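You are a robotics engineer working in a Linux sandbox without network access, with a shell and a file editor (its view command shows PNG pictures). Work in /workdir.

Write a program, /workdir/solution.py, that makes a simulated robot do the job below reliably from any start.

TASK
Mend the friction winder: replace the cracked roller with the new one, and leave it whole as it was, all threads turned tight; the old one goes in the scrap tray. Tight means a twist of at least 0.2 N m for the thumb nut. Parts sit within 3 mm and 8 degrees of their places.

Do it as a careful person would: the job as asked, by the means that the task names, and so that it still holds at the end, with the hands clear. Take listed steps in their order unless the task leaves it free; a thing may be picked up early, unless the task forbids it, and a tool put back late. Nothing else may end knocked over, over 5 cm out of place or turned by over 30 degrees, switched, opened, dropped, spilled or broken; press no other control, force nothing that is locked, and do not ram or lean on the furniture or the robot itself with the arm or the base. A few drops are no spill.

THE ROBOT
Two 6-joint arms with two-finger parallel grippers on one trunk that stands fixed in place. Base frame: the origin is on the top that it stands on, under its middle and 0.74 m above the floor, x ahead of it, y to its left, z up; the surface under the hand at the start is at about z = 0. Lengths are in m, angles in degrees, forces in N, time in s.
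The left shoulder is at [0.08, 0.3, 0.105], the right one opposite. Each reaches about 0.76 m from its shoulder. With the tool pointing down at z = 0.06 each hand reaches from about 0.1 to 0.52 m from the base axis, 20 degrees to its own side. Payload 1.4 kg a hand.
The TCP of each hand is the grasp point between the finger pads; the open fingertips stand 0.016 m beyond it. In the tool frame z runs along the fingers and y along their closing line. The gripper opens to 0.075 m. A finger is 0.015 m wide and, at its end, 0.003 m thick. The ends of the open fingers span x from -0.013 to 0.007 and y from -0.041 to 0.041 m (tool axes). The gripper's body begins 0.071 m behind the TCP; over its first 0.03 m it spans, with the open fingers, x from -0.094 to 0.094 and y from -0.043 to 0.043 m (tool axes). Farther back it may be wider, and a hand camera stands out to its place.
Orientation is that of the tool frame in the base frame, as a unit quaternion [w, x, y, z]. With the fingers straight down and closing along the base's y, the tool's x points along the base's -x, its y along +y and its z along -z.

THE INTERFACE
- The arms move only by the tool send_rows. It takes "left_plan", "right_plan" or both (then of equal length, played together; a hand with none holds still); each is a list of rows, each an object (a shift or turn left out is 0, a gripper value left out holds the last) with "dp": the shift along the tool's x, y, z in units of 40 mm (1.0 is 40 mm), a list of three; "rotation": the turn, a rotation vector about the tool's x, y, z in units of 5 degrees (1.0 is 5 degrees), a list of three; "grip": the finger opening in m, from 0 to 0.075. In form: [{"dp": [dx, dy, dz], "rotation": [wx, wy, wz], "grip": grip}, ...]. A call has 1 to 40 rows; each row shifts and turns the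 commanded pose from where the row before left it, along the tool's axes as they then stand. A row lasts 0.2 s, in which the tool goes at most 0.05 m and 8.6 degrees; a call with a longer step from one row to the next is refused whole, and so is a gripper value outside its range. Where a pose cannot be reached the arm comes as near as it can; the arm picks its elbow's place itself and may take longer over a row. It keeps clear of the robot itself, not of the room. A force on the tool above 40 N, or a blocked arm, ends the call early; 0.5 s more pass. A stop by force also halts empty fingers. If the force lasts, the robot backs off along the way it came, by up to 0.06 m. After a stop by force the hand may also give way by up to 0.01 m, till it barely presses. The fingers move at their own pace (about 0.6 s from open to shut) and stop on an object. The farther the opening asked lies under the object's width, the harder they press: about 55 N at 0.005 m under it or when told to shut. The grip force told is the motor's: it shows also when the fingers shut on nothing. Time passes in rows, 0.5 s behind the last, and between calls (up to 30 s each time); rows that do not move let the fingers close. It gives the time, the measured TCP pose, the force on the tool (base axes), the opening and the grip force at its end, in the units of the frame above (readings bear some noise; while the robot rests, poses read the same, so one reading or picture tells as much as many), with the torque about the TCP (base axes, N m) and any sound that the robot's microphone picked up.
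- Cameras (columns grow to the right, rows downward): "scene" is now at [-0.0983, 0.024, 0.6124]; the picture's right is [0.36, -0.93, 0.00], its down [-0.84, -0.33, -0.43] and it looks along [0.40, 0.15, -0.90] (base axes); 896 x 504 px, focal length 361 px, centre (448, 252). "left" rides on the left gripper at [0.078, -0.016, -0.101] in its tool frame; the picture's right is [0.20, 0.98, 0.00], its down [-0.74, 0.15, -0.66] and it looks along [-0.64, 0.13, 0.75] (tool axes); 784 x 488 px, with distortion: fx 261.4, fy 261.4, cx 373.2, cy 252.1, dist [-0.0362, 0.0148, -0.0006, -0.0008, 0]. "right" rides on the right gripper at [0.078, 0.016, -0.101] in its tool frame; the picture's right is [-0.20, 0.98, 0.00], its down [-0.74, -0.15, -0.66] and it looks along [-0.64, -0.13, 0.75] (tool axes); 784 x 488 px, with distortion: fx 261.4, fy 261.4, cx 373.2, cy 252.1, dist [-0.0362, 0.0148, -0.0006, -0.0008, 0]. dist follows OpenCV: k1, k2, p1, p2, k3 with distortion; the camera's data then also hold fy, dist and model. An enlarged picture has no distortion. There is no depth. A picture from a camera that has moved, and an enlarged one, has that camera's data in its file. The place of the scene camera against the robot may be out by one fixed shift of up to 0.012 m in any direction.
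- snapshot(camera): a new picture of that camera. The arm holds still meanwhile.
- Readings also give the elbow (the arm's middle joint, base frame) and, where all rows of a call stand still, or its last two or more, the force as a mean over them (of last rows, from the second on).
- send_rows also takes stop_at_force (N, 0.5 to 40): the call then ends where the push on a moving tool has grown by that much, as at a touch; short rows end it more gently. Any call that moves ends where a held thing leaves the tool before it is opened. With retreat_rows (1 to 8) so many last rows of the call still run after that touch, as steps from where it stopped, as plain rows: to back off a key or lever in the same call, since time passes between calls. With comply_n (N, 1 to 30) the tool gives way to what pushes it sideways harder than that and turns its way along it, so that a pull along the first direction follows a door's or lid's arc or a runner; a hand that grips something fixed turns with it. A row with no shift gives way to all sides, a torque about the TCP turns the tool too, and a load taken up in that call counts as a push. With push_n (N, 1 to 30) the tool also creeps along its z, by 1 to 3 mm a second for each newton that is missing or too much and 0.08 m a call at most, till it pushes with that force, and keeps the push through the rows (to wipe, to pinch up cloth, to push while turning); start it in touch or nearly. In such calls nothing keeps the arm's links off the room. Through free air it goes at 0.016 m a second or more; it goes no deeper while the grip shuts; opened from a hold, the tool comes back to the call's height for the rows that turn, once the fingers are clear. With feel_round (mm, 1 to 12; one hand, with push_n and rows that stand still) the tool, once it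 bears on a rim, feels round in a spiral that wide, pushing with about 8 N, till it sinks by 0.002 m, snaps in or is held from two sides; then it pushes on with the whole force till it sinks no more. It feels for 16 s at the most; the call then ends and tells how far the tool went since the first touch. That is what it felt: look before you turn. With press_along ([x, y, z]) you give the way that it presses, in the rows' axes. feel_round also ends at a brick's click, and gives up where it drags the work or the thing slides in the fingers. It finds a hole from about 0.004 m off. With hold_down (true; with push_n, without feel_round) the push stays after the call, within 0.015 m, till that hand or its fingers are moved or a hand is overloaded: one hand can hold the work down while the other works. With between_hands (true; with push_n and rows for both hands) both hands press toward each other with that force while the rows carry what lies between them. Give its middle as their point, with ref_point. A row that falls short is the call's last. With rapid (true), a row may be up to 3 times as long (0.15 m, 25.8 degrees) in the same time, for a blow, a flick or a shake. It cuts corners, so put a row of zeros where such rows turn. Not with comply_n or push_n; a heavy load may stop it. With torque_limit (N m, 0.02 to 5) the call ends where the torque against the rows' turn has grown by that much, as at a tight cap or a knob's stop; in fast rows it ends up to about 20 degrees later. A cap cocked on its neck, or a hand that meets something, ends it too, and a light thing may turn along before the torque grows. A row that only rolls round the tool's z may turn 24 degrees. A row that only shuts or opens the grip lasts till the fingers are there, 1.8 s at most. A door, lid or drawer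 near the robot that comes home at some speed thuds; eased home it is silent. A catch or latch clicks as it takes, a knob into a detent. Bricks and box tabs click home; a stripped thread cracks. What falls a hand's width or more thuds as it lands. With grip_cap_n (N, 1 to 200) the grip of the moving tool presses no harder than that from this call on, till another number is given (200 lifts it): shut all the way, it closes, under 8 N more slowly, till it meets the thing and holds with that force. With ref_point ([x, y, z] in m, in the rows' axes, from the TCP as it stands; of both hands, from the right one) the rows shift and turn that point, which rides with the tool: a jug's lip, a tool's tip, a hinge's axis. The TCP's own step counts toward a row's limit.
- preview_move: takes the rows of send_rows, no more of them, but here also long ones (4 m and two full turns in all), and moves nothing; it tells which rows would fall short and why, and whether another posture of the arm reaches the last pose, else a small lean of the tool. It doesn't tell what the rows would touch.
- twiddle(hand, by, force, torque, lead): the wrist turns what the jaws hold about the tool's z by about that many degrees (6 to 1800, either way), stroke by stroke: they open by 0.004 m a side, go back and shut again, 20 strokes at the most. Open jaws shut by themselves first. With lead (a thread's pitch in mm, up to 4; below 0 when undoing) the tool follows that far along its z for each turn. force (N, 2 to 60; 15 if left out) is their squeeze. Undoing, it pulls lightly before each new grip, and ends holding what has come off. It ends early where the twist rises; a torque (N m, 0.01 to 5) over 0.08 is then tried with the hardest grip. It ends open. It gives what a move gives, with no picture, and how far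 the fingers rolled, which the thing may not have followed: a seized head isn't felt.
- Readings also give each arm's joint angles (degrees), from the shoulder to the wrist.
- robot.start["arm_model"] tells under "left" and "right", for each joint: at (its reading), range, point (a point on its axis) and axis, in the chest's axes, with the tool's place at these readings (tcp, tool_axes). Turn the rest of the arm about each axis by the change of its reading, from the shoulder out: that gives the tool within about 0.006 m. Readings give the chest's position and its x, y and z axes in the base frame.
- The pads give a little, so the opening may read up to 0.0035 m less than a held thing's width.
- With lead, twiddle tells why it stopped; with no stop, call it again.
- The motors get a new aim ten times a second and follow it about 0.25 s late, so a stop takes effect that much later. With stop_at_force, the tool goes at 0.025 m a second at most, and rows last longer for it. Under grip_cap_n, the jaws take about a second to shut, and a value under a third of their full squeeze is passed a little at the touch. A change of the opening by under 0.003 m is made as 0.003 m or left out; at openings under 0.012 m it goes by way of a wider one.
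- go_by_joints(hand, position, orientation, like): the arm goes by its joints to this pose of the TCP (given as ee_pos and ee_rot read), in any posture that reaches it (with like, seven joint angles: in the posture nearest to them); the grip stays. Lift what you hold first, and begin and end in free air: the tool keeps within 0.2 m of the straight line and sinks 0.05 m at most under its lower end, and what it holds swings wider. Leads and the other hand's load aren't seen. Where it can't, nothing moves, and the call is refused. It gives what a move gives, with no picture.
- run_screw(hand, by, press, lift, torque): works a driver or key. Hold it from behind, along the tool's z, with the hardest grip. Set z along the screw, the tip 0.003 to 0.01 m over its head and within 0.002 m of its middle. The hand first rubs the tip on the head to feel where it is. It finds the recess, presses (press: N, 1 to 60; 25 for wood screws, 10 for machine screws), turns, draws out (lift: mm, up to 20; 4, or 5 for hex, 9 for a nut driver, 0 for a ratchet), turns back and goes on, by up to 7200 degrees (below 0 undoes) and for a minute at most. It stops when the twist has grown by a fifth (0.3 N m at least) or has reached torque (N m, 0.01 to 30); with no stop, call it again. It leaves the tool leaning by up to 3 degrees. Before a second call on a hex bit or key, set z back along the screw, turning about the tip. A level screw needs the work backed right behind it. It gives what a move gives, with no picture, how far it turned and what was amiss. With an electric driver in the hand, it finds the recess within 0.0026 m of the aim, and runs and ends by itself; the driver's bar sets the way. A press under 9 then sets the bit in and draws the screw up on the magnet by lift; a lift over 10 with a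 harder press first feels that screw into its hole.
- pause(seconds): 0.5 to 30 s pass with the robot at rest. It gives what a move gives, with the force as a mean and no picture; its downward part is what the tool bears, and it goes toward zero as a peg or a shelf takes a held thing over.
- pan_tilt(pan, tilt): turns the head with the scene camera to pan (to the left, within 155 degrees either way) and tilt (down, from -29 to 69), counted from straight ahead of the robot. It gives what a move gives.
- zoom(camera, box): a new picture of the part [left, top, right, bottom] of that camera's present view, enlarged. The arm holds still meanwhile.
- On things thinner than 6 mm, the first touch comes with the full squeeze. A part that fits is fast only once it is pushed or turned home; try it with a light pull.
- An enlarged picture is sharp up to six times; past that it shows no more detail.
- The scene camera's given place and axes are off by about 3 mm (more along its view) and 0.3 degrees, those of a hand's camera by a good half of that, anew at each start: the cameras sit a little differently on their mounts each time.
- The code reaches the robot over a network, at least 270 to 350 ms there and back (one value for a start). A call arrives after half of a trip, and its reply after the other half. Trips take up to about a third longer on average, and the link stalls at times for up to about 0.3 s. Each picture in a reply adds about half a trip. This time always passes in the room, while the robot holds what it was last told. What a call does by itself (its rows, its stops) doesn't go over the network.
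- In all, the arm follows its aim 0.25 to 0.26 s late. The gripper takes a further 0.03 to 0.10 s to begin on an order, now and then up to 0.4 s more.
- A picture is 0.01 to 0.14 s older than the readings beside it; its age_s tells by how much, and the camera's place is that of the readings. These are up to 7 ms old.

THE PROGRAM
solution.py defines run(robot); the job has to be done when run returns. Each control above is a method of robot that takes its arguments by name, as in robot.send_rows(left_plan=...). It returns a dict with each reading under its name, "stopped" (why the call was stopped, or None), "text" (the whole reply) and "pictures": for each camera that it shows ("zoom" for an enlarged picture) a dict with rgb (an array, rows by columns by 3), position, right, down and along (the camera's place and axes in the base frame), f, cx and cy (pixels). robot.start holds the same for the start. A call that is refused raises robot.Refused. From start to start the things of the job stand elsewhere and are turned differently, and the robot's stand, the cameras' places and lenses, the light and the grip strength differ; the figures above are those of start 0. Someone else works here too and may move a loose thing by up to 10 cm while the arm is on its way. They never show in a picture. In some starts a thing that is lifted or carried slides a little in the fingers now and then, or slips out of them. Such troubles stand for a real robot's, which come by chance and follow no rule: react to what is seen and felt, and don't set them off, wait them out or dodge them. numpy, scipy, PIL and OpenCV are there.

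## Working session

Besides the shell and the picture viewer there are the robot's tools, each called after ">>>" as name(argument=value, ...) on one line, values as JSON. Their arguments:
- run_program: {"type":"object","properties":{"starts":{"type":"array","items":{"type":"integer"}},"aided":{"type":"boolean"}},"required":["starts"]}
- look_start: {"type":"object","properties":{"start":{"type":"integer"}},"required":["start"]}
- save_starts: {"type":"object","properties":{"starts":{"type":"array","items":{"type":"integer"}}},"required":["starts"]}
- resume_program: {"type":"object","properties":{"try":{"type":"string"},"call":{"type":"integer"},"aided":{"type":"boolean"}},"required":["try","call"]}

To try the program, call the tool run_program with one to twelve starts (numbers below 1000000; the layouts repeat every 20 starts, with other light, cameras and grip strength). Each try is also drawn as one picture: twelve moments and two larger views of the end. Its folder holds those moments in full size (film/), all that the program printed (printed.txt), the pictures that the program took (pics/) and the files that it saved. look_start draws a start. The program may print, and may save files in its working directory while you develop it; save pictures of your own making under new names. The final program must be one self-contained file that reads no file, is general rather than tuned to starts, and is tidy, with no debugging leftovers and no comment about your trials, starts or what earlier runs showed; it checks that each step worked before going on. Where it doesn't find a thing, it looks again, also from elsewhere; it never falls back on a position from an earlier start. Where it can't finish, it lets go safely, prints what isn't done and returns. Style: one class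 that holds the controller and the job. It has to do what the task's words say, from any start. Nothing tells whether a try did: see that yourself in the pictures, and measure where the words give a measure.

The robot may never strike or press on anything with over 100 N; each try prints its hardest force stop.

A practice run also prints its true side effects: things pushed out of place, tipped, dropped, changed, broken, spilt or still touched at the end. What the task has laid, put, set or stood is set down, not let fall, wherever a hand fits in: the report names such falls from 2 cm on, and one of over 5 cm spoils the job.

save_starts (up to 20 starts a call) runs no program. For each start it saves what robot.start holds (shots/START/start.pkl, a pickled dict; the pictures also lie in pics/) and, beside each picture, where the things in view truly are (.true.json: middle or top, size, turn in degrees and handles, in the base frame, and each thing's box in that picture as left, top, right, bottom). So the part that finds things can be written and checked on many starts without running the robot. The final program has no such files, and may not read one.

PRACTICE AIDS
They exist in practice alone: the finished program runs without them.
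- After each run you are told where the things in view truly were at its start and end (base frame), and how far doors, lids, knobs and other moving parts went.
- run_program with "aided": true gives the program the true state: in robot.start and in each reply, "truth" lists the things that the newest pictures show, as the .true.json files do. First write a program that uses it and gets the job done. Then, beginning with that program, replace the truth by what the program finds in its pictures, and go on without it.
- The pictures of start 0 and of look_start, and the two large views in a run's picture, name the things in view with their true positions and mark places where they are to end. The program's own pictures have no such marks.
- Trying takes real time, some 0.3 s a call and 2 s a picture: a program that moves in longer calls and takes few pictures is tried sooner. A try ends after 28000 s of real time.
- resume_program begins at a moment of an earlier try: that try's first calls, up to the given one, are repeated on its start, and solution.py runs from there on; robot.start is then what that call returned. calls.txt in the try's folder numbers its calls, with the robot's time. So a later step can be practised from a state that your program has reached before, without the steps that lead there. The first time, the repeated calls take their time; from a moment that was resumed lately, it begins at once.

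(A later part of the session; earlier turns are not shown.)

```bash
cd /workdir; ls; ls dev src runs; wc -l src/*; cat src/a_geom.py
```

```text
__pycache__
dev
pics
runs
shots
solution.py
src
start0
dev:
core.py
e1.py
e2.py
e3.py
kin.py
kin5.pkl
lib0.py
mk.sh
sheet.py
t1.py
t2.py
t3.py
t4.py
t5.py
t6.py
vis0.py
x1.py
x2.py
x3.py

runs:
002_start0
003_start0
004_start0
005_start0
006_start0
007_start0
008_start0
009_start0
010_start0
011_start0

src:
a_geom.py
b_parts.py
c_ctl.py
z_dev.py
  286 src/a_geom.py
   15 src/b_parts.py
  219 src/c_ctl.py
   45 src/z_dev.py
  565 total
from types import SimpleNamespace

import cv2
import numpy as np
from numpy.linalg import inv, norm
from scipy.spatial import ConvexHull
from scipy.spatial.transform import Rotation

# ---------------------------------------------------------------- rigid poses


def pose(shift=(0, 0, 0), turn=(0, 0, 0)):
    """A 4 x 4 pose from a shift and a rotation vector."""
    matrix = np.eye(4)
    matrix[:3, :3] = cv2.Rodrigues(np.radians(np.asarray(turn, float)))[0]
    matrix[:3, 3] = shift
    return matrix


def frame(axes, origin):
    """The pose that has these (rounded) axes and this origin."""
    left, _, right = np.linalg.svd(np.transpose(axes))
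    matrix = pose(origin)
    matrix[:3, :3] = left @ right
    return matrix


def twist(matrix):
    """The shift and the rotation vector of a pose, as six numbers."""
    return np.r_[matrix[:3, 3], Rotation.from_matrix(matrix[:3, :3]).as_rotvec(degrees=True)]


def offset(start, end):
    """The shift and the turn, in world axes, that lead from one pose to another."""
    return np.r_[end[:3, 3] - start[:3, 3], twist(end @ inv(start))[3:]]


def nudged(matrix, change):
    """The pose shifted, and turned about its own origin, along the world's axes."""
    result = pose(turn=change[3:]) @ matrix
    result[:3, 3] = matrix[:3, 3] + change[:3]
    return result


def raised(matrix, height):
    return pose((0, 0, height)) @ matrix


def place(matrix, points):
    return np.asarray(points, float) @ matrix[:3, :3].T + matrix[:3, 3]


def heading(matrix):
    """The turn of a pose about the vertical, going by its y axis."""
    return np.degrees(np.arctan2(-matrix[0, 1], matrix[1, 1]))


def lean(matrix):
    """The angle between a pose's z axis and the vertical."""
    return np.degrees(np.arccos(np.clip(matrix[2, 2], -1, 1)))


def upright(position, yaw=0.0):
    return pose(position, (0, 0, yaw))


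def downward(position, yaw, pitch=0.0):
    """A tool pose with the fingers down, looking along yaw, the tips tilted ahead by pitch."""
    return upright(position, yaw) @ pose(turn=(0, 180 - pitch, 0))


def wrapped(angle, period=360.0):
    return (angle + period / 2) % period - period / 2


# ---------------------------------------------------------------- shapes


def shape(*pieces):
    """Joins pieces to a shape: rings, lines and flanks show as edges, hulls hide things."""
    joined = {key: [item for piece in pieces for item in piece.get(key, [])]
              for key in ("rings", "lines", "flanks", "hulls")}
    return SimpleNamespace(planes=[np.unique(ConvexHull(hull).equations.round(5), axis=0)
                                   for hull in joined["hulls"]],
                           corners=np.vstack(joined["hulls"]), **joined)


def turned(profile, y=0.0, rings=()):
    """A round piece from its (height, radius) profile, with the rings that show on it."""
    around = np.linspace(0, 2 * np.pi, 20, endpoint=False)
    steps = [(low, high) for low, high in zip(profile, profile[1:]) if high[0] > low[0]]
    return {"rings": [(y, z, radius) for z, radius in rings],
            "flanks": [(y, *low, *high) for low, high in steps],
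            "hulls": [np.vstack([np.c_[radius * np.cos(around), y + radius * np.sin(around),
                                       np.full(20, z)] for z, radius in step]) for step in steps]}


def block(half_x, y_range, z_range, edges_at):
    """A box with its outline showing at the given heights."""
    outline = [(-half_x, y_range[0]), (half_x, y_range[0]), (half_x, y_range[1]), (-half_x, y_range[1])]
    return {"lines": [((*outline[i - 1], z), (*outline[i], z)) for z in edges_at for i in range(4)],
            "hulls": [np.array([(*corner, z) for corner in outline for z in z_range], float)]}


def gripper_shape(width):
    """The fingers and the gripper's body at this opening, in tool axes."""
    pieces = [block(45, (-75, 75), (-100, -66), [])]
    pieces[0]["hulls"][0][:, 0] -= 40
    for side in (1, -1):
        def at(x, thickness, z):
            return np.array([x, side * (width / 2 + thickness), z])
        front, heel, back = at(7, 0, 16), at(-5.4, 0, 16), at(-41.6, 1.6, -25)
        tip, knee, root = at(7, 3.0, 16), at(7, 7.8, -10.9), at(7, 23.4, -48)
        pieces.append({"lines": [(a + 0.1 * (b - a), b + 0.1 * (a - b)) for a, b in
                                 ((front, heel), (heel, back), (tip, knee), (knee, root))] + [(front, tip)],
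                       "hulls": [np.array([front, heel, tip, knee, at(-5.4, 3, 16), at(7, 1, -10.9),
                                           at(-29, 1, -10.9), at(-29, 7, -10.9)]),
                                 np.array([knee, at(7, 1, -10.9), at(-29, 1, -10.9), at(-29, 7, -10.9),
                                           at(7, 2, -68), at(7, 32, -68), at(-80, 2, -68), at(-80, 25, -68)])]})
    return shape(*pieces)


def edge_points(form, eye, spacing):
    """Points on the edges of a shape as seen from eye, and the edges' directions there."""
    lines = [np.array(line, float) for line in form.lines]
    for y, z0, r0, z1, r1 in form.flanks:
        sight = (r0 + (r1 - r0) * (eye[2] - z0) / (z1 - z0)) / np.hypot(eye[0], eye[1] - y)
        if abs(sight) < 1:
            for angle in np.arctan2(eye[1] - y, eye[0]) + np.array([1, -1]) * np.arccos(sight):
                lines.append(np.array([(r * np.cos(angle), y + r * np.sin(angle), z)
                                       for z, r in ((z0, r0), (z1, r1))]))
    points, ways = [], []
    for start, end in lines:
        count = max(1, int(norm(end - start) / spacing))
        points.append(start + np.outer((np.arange(count) + 0.5) / count, end - start))
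        ways.append(np.tile((end - start) / norm(end - start), (count, 1)))
    for y, z, radius in form.rings:
        angle = np.linspace(0, 2 * np.pi, max(16, int(2 * np.pi * radius / spacing)), endpoint=False)
        points.append(np.c_[radius * np.cos(angle), y + radius * np.sin(angle), np.full(len(angle), z)])
        ways.append(np.c_[-np.sin(angle), np.cos(angle), 0 * angle])
    return np.vstack(points), np.vstack(ways)


def hidden(things, eye, points):
    """Which of the points one of the things hides from eye."""
    result = np.zeros(len(points), bool)
    for thing in things:
        local = place(inv(thing.pose), points)
        rays = place(inv(thing.pose), eye) - local
        for planes in thing.shape.planes:
            depth = -(local @ planes[:, :3].T + planes[:, 3] + getattr(thing, "margin", 0.15))
            rate = rays @ planes[:, :3].T
            crossing = depth / np.where(np.abs(rate) < 1e-9, 1e-9, rate)
            result |= (np.where(rate < 0, crossing, 0).max(1).clip(0)
                       < np.where(rate >= 0, crossing, 1).min(1).clip(None, 1))
    return result


# ---------------------------------------------------------------- pictures


def pixels(view, points):
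    """Where world points lie in the picture."""
    local = (np.asarray(points, float) - view.pose[:3, 3]) @ view.pose[:3, :3]
    return local[..., :2] / np.maximum(local[..., 2:], 1.0) * view.f + view.centre


def on_level(view, spots, height):
    """The world points at this height that lie at these pixels."""
    spots = np.atleast_2d(spots)
    rays = np.c_[(spots - view.centre) / view.f, np.ones(len(spots))] @ view.pose[:3, :3].T
    return view.pose[:3, 3] + rays * (height - view.pose[2, 3]) / np.minimum(rays[:, 2:], -0.05)


def in_picture(view, spots, border=5):
    return np.all((spots >= border) & (spots < np.array(view.size) - border), axis=-1)


def visible_edges(view, things, others, spacing):
    """The world points and directions of the things' edges that show in the picture."""
    eye = view.pose[:3, 3]
    found = [(thing.pose, *edge_points(thing.shape, place(inv(thing.pose), eye), spacing)) for thing in things]
    points = np.vstack([place(at, local) for at, local, _ in found])
    ways = np.vstack([way @ at[:3, :3].T for at, _, way in found])
    shown = in_picture(view, pixels(view, points))
    shown[shown] = ~hidden(things + others, eye, points[shown])
    return points[shown], ways[shown]


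def edge_normals(view, points, ways):
    along = pixels(view, points + 0.1 * ways) - pixels(view, points)
    return along[..., ::-1] * (1, -1) / (norm(along, axis=-1, keepdims=True) + 1e-9)


def edge_offsets(view, spots, normals, blur):
    """How far along each normal the picture's edge lies, and how sure that is (0 to 1)."""
    steps = np.arange(-int(3 * blur) - 2, int(3 * blur) + 2.1, 0.5)
    grid = spots[:, None] + steps[None, :, None] * normals[:, None]
    along = (normals[:, ::-1] * (1, -1))[:, None]
    profile = sum(cv2.remap(view.smooth, (grid + side * along).astype(np.float32), None, cv2.INTER_LINEAR,
                            borderMode=cv2.BORDER_REPLICATE) for side in (-1.5, 0, 1.5)) / 3
    slope = norm(profile[:, 2:] - profile[:, :-2], axis=2)
    before, middle, after = slope[:, :-2], slope[:, 1:-1], slope[:, 2:]
    distance = steps[2:-2] + 0.25 * (before - after) / np.minimum(before - 2 * middle + after, -1e-6)
    peak = (middle > before) & (middle >= after) & (middle > 3.5)
    weight = peak * np.minimum(middle / 14, 1) * np.exp(-0.5 * (distance / blur) ** 2)
    total = weight.sum(1)
    return (weight * distance).sum(1) / (total + 1e-9), np.minimum(total, 1)


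def align(view, things, others, pivot, spread, start=None, blurs=(5, 3.5, 2.5, 1.7, 1.2, 1, 1), spacing=1.5):
    """Moves the things as one till their edges lie on the picture's.

    spread is how far they may shift along and turn about the pivot's axes. Returns that
    motion in the world, the share of the edges that was found, and the number of edge points.
    """
    change = np.zeros(6) if start is None else np.array(start, float)
    for stage, blur in enumerate(blurs):
        if stage % 2 == 0:
            motion = pivot @ pose(change[:3], change[3:]) @ inv(pivot)
            moved = [SimpleNamespace(shape=thing.shape, pose=motion @ thing.pose) for thing in things]
            points, ways = visible_edges(view, moved, others, spacing)
            if len(points) < 12:
                return SimpleNamespace(motion=np.eye(4), change=change, score=0.0, count=0)
            back = inv(motion @ pivot)
            local, ways = place(back, points), ways @ back[:3, :3].T
        for _ in range(2):
            at = pivot @ pose(change[:3], change[3:])
            spots = pixels(view, place(at, local))
            normals = edge_normals(view, place(at, local), ways @ at[:3, :3].T)
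            error, sure = edge_offsets(view, spots, normals, blur)
            trials = [pivot @ pose(tried[:3], tried[3:]) for tried in change + 0.01 * np.eye(6)]
            slopes = np.array([((pixels(view, place(trial, local)) - spots) * normals).sum(1) / 0.01
                               for trial in trials])
            weighted = slopes * sure / (1.5 * blur) ** 2
            prior = 1 / np.square(spread)
            change += np.linalg.solve(weighted @ slopes.T + np.diag(prior), weighted @ error - prior * change)
    return SimpleNamespace(motion=pivot @ pose(change[:3], change[3:]) @ inv(pivot), change=change,
                           score=float(sure.mean()), count=len(sure))


def edge_maps(view, blur):
    """For eight edge directions: how near each pixel is to such an edge (0 to 1)."""
    across, down = (cv2.Sobel(view.smooth, cv2.CV_32F, *order) / 8 for order in ((1, 0), (0, 1)))
    whole = np.sqrt((across ** 2 + down ** 2).sum(2))
    maps = []
    for angle in np.arange(8) * np.pi / 8:
        slope = norm(across * np.float32(np.cos(angle)) + down * np.float32(np.sin(angle)), axis=2)
        strength = np.clip((slope - 3) / 10, 0, 1) * (slope > 0.92 * whole)
        maps.append(cv2.GaussianBlur(cv2.dilate(strength, np.ones((blur, blur))), (0, 0), blur / 3))
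    return np.array(maps)


def search(view, things, others, pivot, spread, blur=7, draws=12000, keep=6):
    """Like align, but tries many starts first, for things whose place is only roughly known."""
    points, ways = visible_edges(view, things, others, 1.5)
    if len(points) < 12:
        return align(view, things, others, pivot, spread)
    random = np.random.default_rng(0)
    chosen = random.permutation(len(points))[:140]
    local = place(inv(pivot), points[chosen])
    ends = place(inv(pivot), points[chosen] + 0.1 * ways[chosen])
    maps = edge_maps(view, blur)

    def scores(changes):
        turns = Rotation.from_rotvec(changes[:, 3:], degrees=True).as_matrix().transpose(0, 2, 1)
        spots, next_spots = (pixels(view, place(pivot, source @ turns + changes[:, None, :3]))
                             for source in (local, ends))
        along = next_spots - spots
        direction = np.rint(np.arctan2(-along[..., 0], along[..., 1]) * 8 / np.pi).astype(int) % 8
        index = np.clip(np.rint(spots).astype(int), 0, np.array(view.size) - 1)
        return (maps[direction, index[..., 1], index[..., 0]] * in_picture(view, spots)).mean(1)

    changes = random.normal(size=(draws, 6)) * spread
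    merit = np.concatenate([scores(batch) for batch in np.array_split(changes, 1 + draws // 3000)])
    best = changes[np.argsort(-merit)[:60]]
    for scale in (0.2, 0.12, 0.07, 0.04):
        trials = best[:, None] + random.normal(size=(len(best), 50, 6)) * spread * scale
        trials[:, 0] = best
        merit = scores(trials.reshape(-1, 6)).reshape(len(best), 50)
        best = trials[np.arange(len(best)), merit.argmax(1)]
    fits = [align(view, things, others, pivot, spread, start, blurs=(3.5, 2.5, 1.7, 1.2, 1))
            for start in best[np.argsort(-merit.max(1))[:keep]]]
    most = max(fit.count for fit in fits)
    return max(fits, key=lambda fit: fit.score * min(1.0, fit.count / (0.8 * most + 1)))
```

```bash
cd /workdir; cat src/b_parts.py src/c_ctl.py src/z_dev.py dev/mk.sh
```

```text
STUD_Y, SHAFT_Y, PIN_Y = 102.0, 30.0, -43.5
BASE = shape(block(57.6, (-119.4, 119.4), (0, 12.4), [12.4]),
             *[turned([(12, 9), (40, 9), (40, 3), (58, 3)], y) for y in (STUD_Y, -STUD_Y)],
             turned([(12, 4), (64, 4)], PIN_Y))
WHEEL = shape(turned([(0, 55), (17, 55), (17, 7), (52, 7)], rings=[(17, 55), (17, 47.8)]))
BAR = shape(block(15, (-116, 116), (0, 8), [0, 8]))
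NUT = shape(turned([(0, 9), (5, 9), (5, 12.8), (15, 12.8), (16, 12)], rings=[(16, 12), (16, 2.9)]))
CONE = shape(turned([(0, 34), (3.8, 34), (3.8, 20), (71, 18), (74, 15)], rings=[(3.8, 34), (74, 15)]))
CRANK = shape(turned([(0, 13), (25.3, 13)], rings=[(25.3, 12.9)]), block(7, (12, 41), (18, 25), []),
              turned([(25, 6.5), (50, 6.5), (53, 4.1)], 34.3, rings=[(53, 4.1)]))
ROLLER = shape(turned([(0, 18), (20.5, 18), (22, 16.5)], rings=[(22, 16.5), (22, 7), (22, 4.5), (0, 18)]))
SEATS = {"base": (BASE, (0, 0, 0)), "wheel": (WHEEL, (0, SHAFT_Y, 14)), "old roller": (ROLLER, (0, PIN_Y, 14)),
         "bar": (BAR, (0, 0, 40)), "crank-end nut": (NUT, (0, STUD_Y, 48)), "cone-end nut": (NUT, (0, -STUD_Y, 48)),
         "crank": (CRANK, (0, SHAFT_Y, 50)), "cone": (CONE, (0, PIN_Y, 49))}

JOINTS = [0, 1, 3, 4, 5, 6]
ERROR_SPREAD = np.r_[[1.5, 1.5, 1.5, 3, 3, 3], [12, 12, 10, 0.8, 0.8, 1], [1.5, 1.5, 1.5, 0.3, 0.3, 0.3]]
PLAY_SPREAD = np.array([0.1, 0.1, 0.1, 0.2, 0.2, 0.2])


class Mender:
    def __init__(self, robot):
        self.robot = robot
        self.hands = {name: self.new_hand(name) for name in ("left", "right")}
        self.hand = self.hands["left"]
        self.read(robot.start)
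        for hand in self.hands.values():
            hand.command = hand.reading
        self.parts = {}
        self.held = None
        self.head_error = np.eye(4)

    # ------------------------------------------------------------ the arms' model

    def new_hand(self, name):
        start = self.robot.start
        model, chest = start["arm_model"][name], 1000 * np.array(start["chest position"])
        axes = np.array(model["axis"])[JOINTS]
        tool = frame(model["tool_axes"], chest + 1000 * np.array(model["tcp"]))
        camera = self.camera_pose(start["pictures"][name])
        mount = inv(frame(model["tool_axes"], 1000 * np.array(start[name + "_ee_pos"]))) @ camera
        return SimpleNamespace(
            name=name, zero=np.array(model["at"])[JOINTS], limits=np.array(model["range"])[JOINTS].T,
            points=chest + 1000 * np.array(model["point"])[JOINTS], axes=axes / norm(axes, axis=1)[:, None],
            tool=tool, stated_mount=mount, mount=mount, errors=np.zeros(24),
            doubt=np.diag(np.r_[ERROR_SPREAD, PLAY_SPREAD] ** 2), seen_at=None)

    @staticmethod
    def camera_pose(picture):
        return frame([picture["right"], picture["down"], picture["along"]], 1000 * np.array(picture["position"]))

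    def chain(self, angles):
        """The tool's pose at these joint angles, and how it moves with each of them."""
        hand, matrix, points, axes = self.hand, np.eye(4), [], []
        for point, axis, angle in zip(hand.points, hand.axes, angles - hand.zero):
            points.append(place(matrix, point))
            axes.append(matrix[:3, :3] @ axis)
            joint = pose(turn=axis * angle)
            joint[:3, 3] = point - joint[:3, :3] @ point
            matrix = matrix @ joint
        matrix = matrix @ hand.tool
        return matrix, np.c_[np.radians(np.cross(axes, matrix[:3, 3] - np.array(points))), axes].T

    def solve(self, target, guess=None):
        """The joint angles that put the model's tool at target."""
        if guess is None:
            reach = target[:2, 3] - self.hand.points[0, :2]
            bearing = np.degrees(np.arctan2(reach[1], reach[0]))
            roll = wrapped(heading(target) - bearing)
            guess = np.array([bearing * self.hand.axes[0, 2], 5, 105, 70, 90, roll * self.hand.axes[5, 2]])
        angles = np.array(guess, float)
        for _ in range(30):
            matrix, slopes = self.chain(angles)
            error = offset(matrix, target)
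            if norm(error) < 0.01:
                return angles
            step = np.linalg.solve(slopes.T @ slopes + 1e-4 * np.eye(6), slopes.T @ error)
            angles += step * min(1.0, 20 / np.abs(step).max())
        return None

    def true_pose(self, reading=None, errors=None):
        """Where the tool truly is when it reads so."""
        hand = self.hand
        errors = hand.errors if errors is None else errors
        angles = hand.angles if reading is None else self.solve(reading, hand.angles)
        reading = hand.reading if reading is None else reading
        bent = self.chain(angles + errors[:6] + errors[18:])[0] @ inv(self.chain(angles)[0]) @ reading
        foot = pose(hand.points[0])
        return foot @ pose(errors[6:9], errors[9:12]) @ inv(foot) @ bent @ pose(errors[12:15], errors[15:18])

    def angles_for(self, target, guess=None):
        """The joint readings at which the tool is truly at target, or None."""
        hand = self.hand
        errors, foot = hand.errors, pose(hand.points[0])
        angles = self.solve(foot @ inv(pose(errors[6:9], errors[9:12])) @ inv(foot) @ target
                            @ inv(pose(errors[12:15], errors[15:18])), guess)
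        return None if angles is None else angles - errors[:6] - errors[18:]

    def room(self, target):
        """By how many degrees the joints stay off their ends with the tool at target."""
        angles = self.angles_for(target)
        return -90.0 if angles is None else min((angles - self.hand.limits[0]).min(),
                                                (self.hand.limits[1] - angles).min())

    def learn(self, reading, seen):
        """Updates the arm's errors from a true tool pose that the hand's camera gave."""
        hand = self.hand
        if hand.seen_at is not None:
            kept = np.r_[np.ones(18), np.full(6, np.exp(-0.2 - np.abs(hand.angles - hand.seen_at).max() / 30))]
            hand.errors = hand.errors * kept
            hand.doubt = hand.doubt * np.outer(kept, kept) + np.diag(np.r_[np.zeros(18), PLAY_SPREAD ** 2] * (1 - kept ** 2))
        hand.seen_at = hand.angles
        noise = np.diag(np.array([0.1, 0.1, 0.1, 0.06, 0.06, 0.06]) ** 2)
        errors = hand.errors
        for _ in range(3):
            expected = self.true_pose(reading, errors)
            slopes = np.array([offset(expected, self.true_pose(reading, tried)) / 0.01
                               for tried in errors + 0.01 * np.eye(24)]).T
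            gain = hand.doubt @ slopes.T @ inv(slopes @ hand.doubt @ slopes.T + noise)
            errors = hand.errors + gain @ (offset(expected, seen) + slopes @ (errors - hand.errors))
        hand.errors, hand.doubt = errors, hand.doubt - gain @ slopes @ hand.doubt

    # ------------------------------------------------------------ moving

    def read(self, reply):
        for name, hand in self.hands.items():
            w, x, y, z = reply[name + "_ee_rot"]
            hand.reading = pose(1000 * np.array(reply[name + "_ee_pos"]),
                                Rotation.from_quat([x, y, z, w]).as_rotvec(degrees=True))
            hand.angles = np.array(reply[name + "_joint angles"])[JOINTS]
            hand.width = 1000 * reply[name + "_gripper_width"]
            hand.force = np.array(reply[name + "_ft_force"])
            hand.torque = np.array(reply[name + "_wrist_torque"])
        self.reply = reply
        return reply

    def send(self, commands, grip=None, **options):
        """Leads the commanded pose through these poses, one row each. Returns why it stopped early."""
        hand = self.hand
        for first in range(0, len(commands), 40):
            rows = []
            for command in commands[first:first + 40]:
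                step = twist(inv(hand.command) @ command)
                rows.append({"dp": (step[:3] / 40).tolist(), "rotation": (step[3:] / 5).tolist()})
                hand.command = command
            if grip is not None:
                rows[0]["grip"] = float(np.clip(grip, 0, 75)) / 1000
            reply = self.read(self.robot.send_rows(**{hand.name + "_plan": rows}, **options))
            if reply["stopped"] or "out of reach" in reply["text"]:
                hand.command = hand.reading
                return reply["stopped"] or "out of reach"
        return None

    def line(self, start, end, stride=25.0, swing=6.0):
        """Poses from start to end, at most so far apart."""
        change = offset(start, end)
        count = int(np.ceil(max(norm(change[:3]) / stride, norm(change[3:]) / swing, 1e-6)))
        return [nudged(start, change * i / count) for i in range(1, count + 1)]

    def reading_for(self, target):
        return self.chain(self.angles_for(target))[0]

    def move(self, *targets, stride=25.0, grip=None, **options):
        """Takes the tool along straight lines through these true poses."""
        commands = [self.hand.command]
        for target in targets:
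            commands += self.line(commands[-1], self.reading_for(target), stride)
        return self.send(commands[1:], grip, **options)

    def grip(self, width, **options):
        return self.send([self.hand.command] * 3, width, **options)

    # ------------------------------------------------------------ seeing

    def picture(self, camera, points=None, margin=10):
        """An enlarged picture that shows these world points."""
        whole = self.robot.start["pictures"][camera]
        size = whole["rgb"].shape[1::-1]
        box = [0, 0, *size]
        if points is not None:
            at = self.head_error @ self.head if camera == "scene" else self.true_pose() @ self.hand.mount
            spots = pixels(SimpleNamespace(pose=at, f=whole["f"], centre=(whole["cx"], whole["cy"])), points)
            low = np.clip(spots.min(0) - margin, 0, np.array(size) - 80)
            box = [int(value) for value in (*low, *np.clip(spots.max(0) + margin, low + 80, size))]
        shot = self.robot.zoom(camera=camera, box=box)["pictures"]["zoom"]
        view = SimpleNamespace(rgb=shot["rgb"], size=shot["rgb"].shape[1::-1], f=shot["f"],
                               centre=np.array([shot["cx"], shot["cy"]]),
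                               smooth=cv2.GaussianBlur(shot["rgb"].astype(np.float32), (0, 0), 0.8))
        if camera == "scene":
            view.pose = self.head_error @ self.camera_pose(shot)
        else:
            view.reading = self.camera_pose(shot) @ inv(self.hand.stated_mount)
            view.pose = self.true_pose(view.reading) @ self.hand.mount
        return view

    def gripper(self, view):
        return SimpleNamespace(shape=gripper_shape(self.hand.width), pose=view.pose @ inv(self.hand.mount), margin=0.15)

    def find_fingers(self):
        """Measures where the hand's camera sits against the fingers."""
        hand = self.hand
        view = self.picture(hand.name, place(self.true_pose(), gripper_shape(hand.width).hulls[1]).tolist()
                            + place(self.true_pose(), gripper_shape(hand.width).hulls[3]).tolist(), 35)
        fingers = self.gripper(view)
        fit = search(view, [fingers], [], fingers.pose, np.array([2.5, 2.5, 2.5, 0.1, 0.1, 0.1]), draws=2000)
        hand.mount = inv(pose(fit.change[:3], fit.change[3:])) @ hand.mount
        return fit

    def take_bearings(self, rough=False, also=()):
        """Looks at the winder with the hand's camera and corrects the arm's model by it."""
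        fixed = [part for part in self.parts.values() if part.state == "seated"]
        view = self.picture(self.hand.name, np.vstack([place(part.pose, part.shape.corners) for part in fixed] + list(also)),
                            40 if rough else 8)
        tool = view.pose @ inv(self.hand.mount)
        others = [self.gripper(view)] + [part for part in self.parts.values() if part.state == "loose"]
        others[0].margin = -1.0
        if self.held:
            self.held.pose = tool @ self.held.in_hand
            others.append(self.held)
        if rough:
            fit = search(view, fixed, others, tool, np.array([9, 9, 7, 3, 3, 3.0]), blur=9, draws=30000)
        else:
            fit = align(view, fixed, others, tool, np.array([2, 2, 2, 0.7, 0.7, 0.7]))
        view.pose = inv(fit.motion) @ view.pose
        view.fit = fit
        if fit.score > 0.4:
            self.learn(view.reading, inv(fit.motion) @ tool)
        return view

    def seat_parts(self, winder):
        self.winder = winder
        for name, (form, seat) in SEATS.items():
            self.parts[name] = SimpleNamespace(name=name, shape=form, pose=winder @ pose(seat), seat=winder @ pose(seat), state="seated")


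# ======== development only
import pickle, os, time
np.set_printoptions(precision=2, suppress=True, linewidth=200)
class Counter:
    def __init__(s, robot): s._r = robot; s.n = 0; s.start = robot.start; s.Refused = robot.Refused; s.truth = robot.start.get('truth')
    def __getattr__(s, name):
        f = getattr(s._r, name)
        def g(**kw):
            r = f(**kw); s.n += 1
            if r.get('truth'): s.truth = r['truth']
            return r
        return g
class Dev(Mender):
    def __init__(s, robot):
        s.views = []; s.tag = ''
        super().__init__(Counter(robot))
    def picture(s, camera, *a, **k):
        v = super().picture(camera, *a, **k); v.index = len(s.views); v.camera = camera
        cv2.imwrite('v%03d.png' % v.index, v.rgb[:, :, ::-1])
        s.views.append((v, dict(tag=s.tag, call=s.robot.n, width=s.hand.width, mount=s.hand.mount, angles=s.hand.angles, pose0=v.pose, truth=s.robot.truth, held=s.held and s.held.name,
                                parts={n: (p.state, p.pose, getattr(p, 'in_hand', None)) for n, p in s.parts.items()})))
        if len(s.views) > 6:
            o = s.views[-7][0]; o.rgb = o.smooth = None
        return v
    def dump(s):
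        pickle.dump([dict(d, **{k: x for k, x in vars(v).items() if k not in ('rgb', 'smooth')}) for v, d in s.views], open('views.pkl', 'wb'))
    def checkpoint(s, name):
        st = {k: v for k, v in vars(s).items() if k not in ('robot', 'views')}
        pickle.dump((st, s.robot.start, s.robot.n), open('cp_%s.pkl' % name, 'wb')); print('CHECKPOINT', name, s.robot.n); s.dump()
    @classmethod
    def restore(cls, robot, path):
        st, start, n = pickle.load(open(path, 'rb')); s = cls.__new__(cls); vars(s).update(st); s.views = []
        s.robot = Counter(robot); s.robot.start = start; s.robot.n = n
        return s
    def true(s, name):
        t = s.robot.truth; t = t['things'] if isinstance(t, dict) else t
        return [(np.array(o['centre']) * 1000, o['yaw'], o['tilt']) for o in t if o['name'] == name]
    def show(s, tag=''):
        h = s.hand; t = s.true_pose()
        print(tag, 't', s.reply['clock'], 'true', t[:3, 3], 'yaw %.1f lean %.1f' % (heading(t), 180 - lean(t)), 'lag', offset(h.reading, h.command), 'F', h.force, 'T', h.torque, 'w %.1f' % h.width, s.reply[h.name + '_finger_force'], s.extra())
    def extra(s):
        return [l for l in s.reply['text'].split('\n') if not l.startswith(('clock', 'left_', 'right_', 'chest', 'head', 'left joints allow', 'right joints allow'))] or ''
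    def bear(s, rough=False, **k):
        v = s.take_bearings(rough, **k); print('  bear v%d score %.2f n %d' % (v.index, v.fit.score, v.fit.count), v.fit.change); return v
#!/bin/bash
cd /workdir; cat src/[a-y]_*.py src/z_dev.py dev/$1.py > solution.py; cat src/[a-y]_*.py src/z_dev.py > dev/core.py; python3 -m py_compile solution.py
```

```bash
cd /workdir; cat dev/x1.py dev/x2.py dev/x3.py; cat dev/sheet.py
```

```text
def run(robot):
    m=Dev(robot)
    try: body(m)
    finally: m.dump()
def body(m):
    c=m.true('winder base')[0][0]; m.seat_parts(upright((c[0],c[1],0)))
    W=lambda *p: place(m.winder,p)
    m.move(downward((300,290,145),-20),grip=50); m.show()
    f=m.find_fingers(); print('fingers',f.change,f.score)
    m.move(downward(W(0,90,150),-30)); m.bear(True); m.bear()
    for P,yaw in((W(0,30,158),-80),(W(0,-43.5,158),-20)):
        m.move(downward(P,yaw)); m.bear()
    m.checkpoint('cal')
    def take(name,z,yaw,w,hover,y=0):
        p=m.parts[name]; g=downward(place(p.pose,(0,y,z)),yaw)
        m.move(raised(g,hover),grip=w); m.bear(); m.move(raised(g,5),stride=10); m.bear(); m.move(g,stride=3); m.show('at '+name)
        m.grip(0); m.show('gripped'); m.bear()
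        p.in_hand=inv(m.true_pose())@p.pose; p.state='held'; m.held=p
        for i in range(1,9):
            m.move(raised(g,3*i),stride=3); m.show('lift %d'%(3*i))
        m.bear()
    def park(xy,yaw,h):
        p=m.held; t=m.true_pose(); g=downward((*xy,t[2,3]),yaw); m.move(g); m.bear()
        z=(g@p.in_hand)[2,3]; g=raised(g,-z)
        m.move(raised(g,6),stride=12)
        for dz in(3,0,-2,-4,-6,-8):
            m.move(raised(g,dz),stride=2); m.show('set %d'%dz)
        m.move(raised(g,-1)); m.grip(m.hand.width+20); p.pose=g@p.in_hand; p.state='loose'; m.held=None
        m.move(raised(g,h),stride=15); m.bear(); print(p.pose[:3,3], m.true('yarn cone'), m.true('winder crank'))
    take('cone',62,-45,62,40); park((150,60),-60,80)
    m.move(downward(W(0,30,140),-90))
    take('crank',24,-90,46,45); park((150,150),-90,80)
    m.checkpoint('open')
def run(robot):
    m=Dev.restore(robot,'/workdir/runs/008_start0/cp_cal.pkl')
    try: body(m)
    finally: m.dump()
def body(m):
    W=lambda *p: place(m.winder,p)
    def take(name,z,yaw,w,hover,y=0,steps=(10,15,20,25,30)):
        p=m.parts[name]; g=downward(place(p.pose,(0,y,z)),yaw)
        m.move(raised(g,hover),grip=w); m.bear(); m.move(raised(g,5),stride=10); m.move(g,stride=3)
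        m.grip(0); m.show('gripped')
        p.in_hand=inv(m.true_pose())@p.pose; p.state='held'; m.held=p
        for i in steps:
            m.move(raised(g,i),stride=3); m.show('lift %d'%i)
            if 'pop' in m.reply['text']: m.move(raised(g,28)); return True
    def park(xy,yaw,h):
        p=m.held; t=m.true_pose(); g=downward((*xy,t[2,3]),yaw); m.move(g)
        z=(g@p.in_hand)[2,3]; g=raised(g,-z)
        m.move(raised(g,6),stride=12); m.move(raised(g,-2),stride=2)
        m.grip(m.hand.width+20); p.pose=g@p.in_hand; p.state='loose'; m.held=None
        m.move(raised(g,h),stride=15); m.bear(); print(p.pose[:3,3], m.true('yarn cone'), m.true('winder crank'))
    take('cone',62,-45,62,40); park((150,40),-60,80)
    m.move(downward(W(0,30,140),-90))
    if not take('crank',24,-90,46,45,steps=range(20,60,3)): m.bear(); print(m.true('winder base')); return
    m.bear(); park((150,130),-90,80)
    m.checkpoint('open')
    m.move(downward(W(0,-5,110),-90),grip=50); m.bear()
    m.picture('left',[W(0,30,66),W(15,15,48),W(-15,45,48)])
    g=downward(W(0,-5,52),-90); m.move(g,stride=8); m.grip(0); m.show('bar')
    for i in(10,15,20,25,30,35):
        m.move(raised(g,i),stride=3); m.show('lift %d'%i)
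        if m.true_pose()[2,3]>56: break
    m.move(g,stride=3); m.show('down'); m.bear()
    for i in (3,6,9,12,15,18):
        m.move(pose((i,0,0))@g,stride=3); m.show('push %d'%i)
        if m.true_pose()[0,3]>g[0,3]+3: break
    m.move(g,stride=3)
    for i in (2,4,6,8,10):
        m.move(nudged(g,np.array([0,0,0,0,0,i])),stride=3); m.show('turn %d'%i)
    m.bear(True); print(m.true('winder base'))
def run(robot):
    m=Dev.restore(robot,'/workdir/runs/009_start0/cp_open.pkl')
    try: body(m)
    finally: m.dump()
def body(m):
    W=lambda *p: place(m.winder,p)
    p=m.parts['crank-end nut']; p.state='loose'
    a,b=-110,70
    z=67.
    def G(yaw,z): return downward((*p.pose[:2,3],z),yaw)
    def arc(y0,y1,z0,z1,**k):
        n=int(np.ceil(abs(y1-y0)/8))
        return m.send([m.reading_for(G(y0+(y1-y0)*i/n,z0+(z1-z0)*i/n)) for i in range(1,n+1)],**k)
    m.move(G(a,110),grip=40); m.bear(); m.move(G(a,z+8)); m.move(G(a,z-1.5),stride=3); m.bear(); m.show('at')
    for i in range(24):
        m.grip(0,grip_cap_n=40); m.show('grip'); z0=m.true_pose()[2,3]
        if i==0:
            for k in range(4): arc(a+5*k,a+5*k+5,z0,z0); m.show('  t')
            arc(a+20,b,z0,z0+1)
        else: arc(a,b,z0,z0+1)
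        m.show('turned'); z1=m.true_pose()[2,3]
        m.move(G(b,z1+7),stride=3); m.show('pull')
        if m.true_pose()[2,3]>z1+2.5: break
        m.move(G(b,z1),stride=4); m.grip(40); z=z+(z1-z0)
        if i%2==0: m.bear(); print(m.true('thumb nut'))
        arc(b,a,z,z)
    m.move(raised(m.true_pose(),20),stride=3); m.show('up'); m.bear(); print(m.true('thumb nut'))
    m.picture('left',[W(0,102,90),W(18,84,48),W(-18,120,48)])
    m.checkpoint('nut')
import sys,cv2,numpy as np
def sheet(files,out,cols=3,w=600,label=True):
    ims=[]
    for f in files:
        im=cv2.imread(f) if isinstance(f,str) else f
        im=cv2.resize(im,(w,int(im.shape[0]*w/im.shape[1])),interpolation=cv2.INTER_AREA)
        if label and isinstance(f,str): cv2.putText(im,f.split('/')[-1][:-4],(3,14),0,0.5,(0,255,255),1)
        ims.append(im)
    h=max(i.shape[0] for i in ims); rows=(len(ims)+cols-1)//cols
    S=np.zeros((rows*h,cols*w,3),np.uint8)
    for k,i in enumerate(ims): S[(k//cols)*h:(k//cols)*h+i.shape[0],(k%cols)*w:(k%cols+1)*w]=i
    cv2.imwrite(out,S)
if __name__=='__main__':
    sheet(sys.argv[4:],sys.argv[1],int(sys.argv[2]),int(sys.argv[3]))
```

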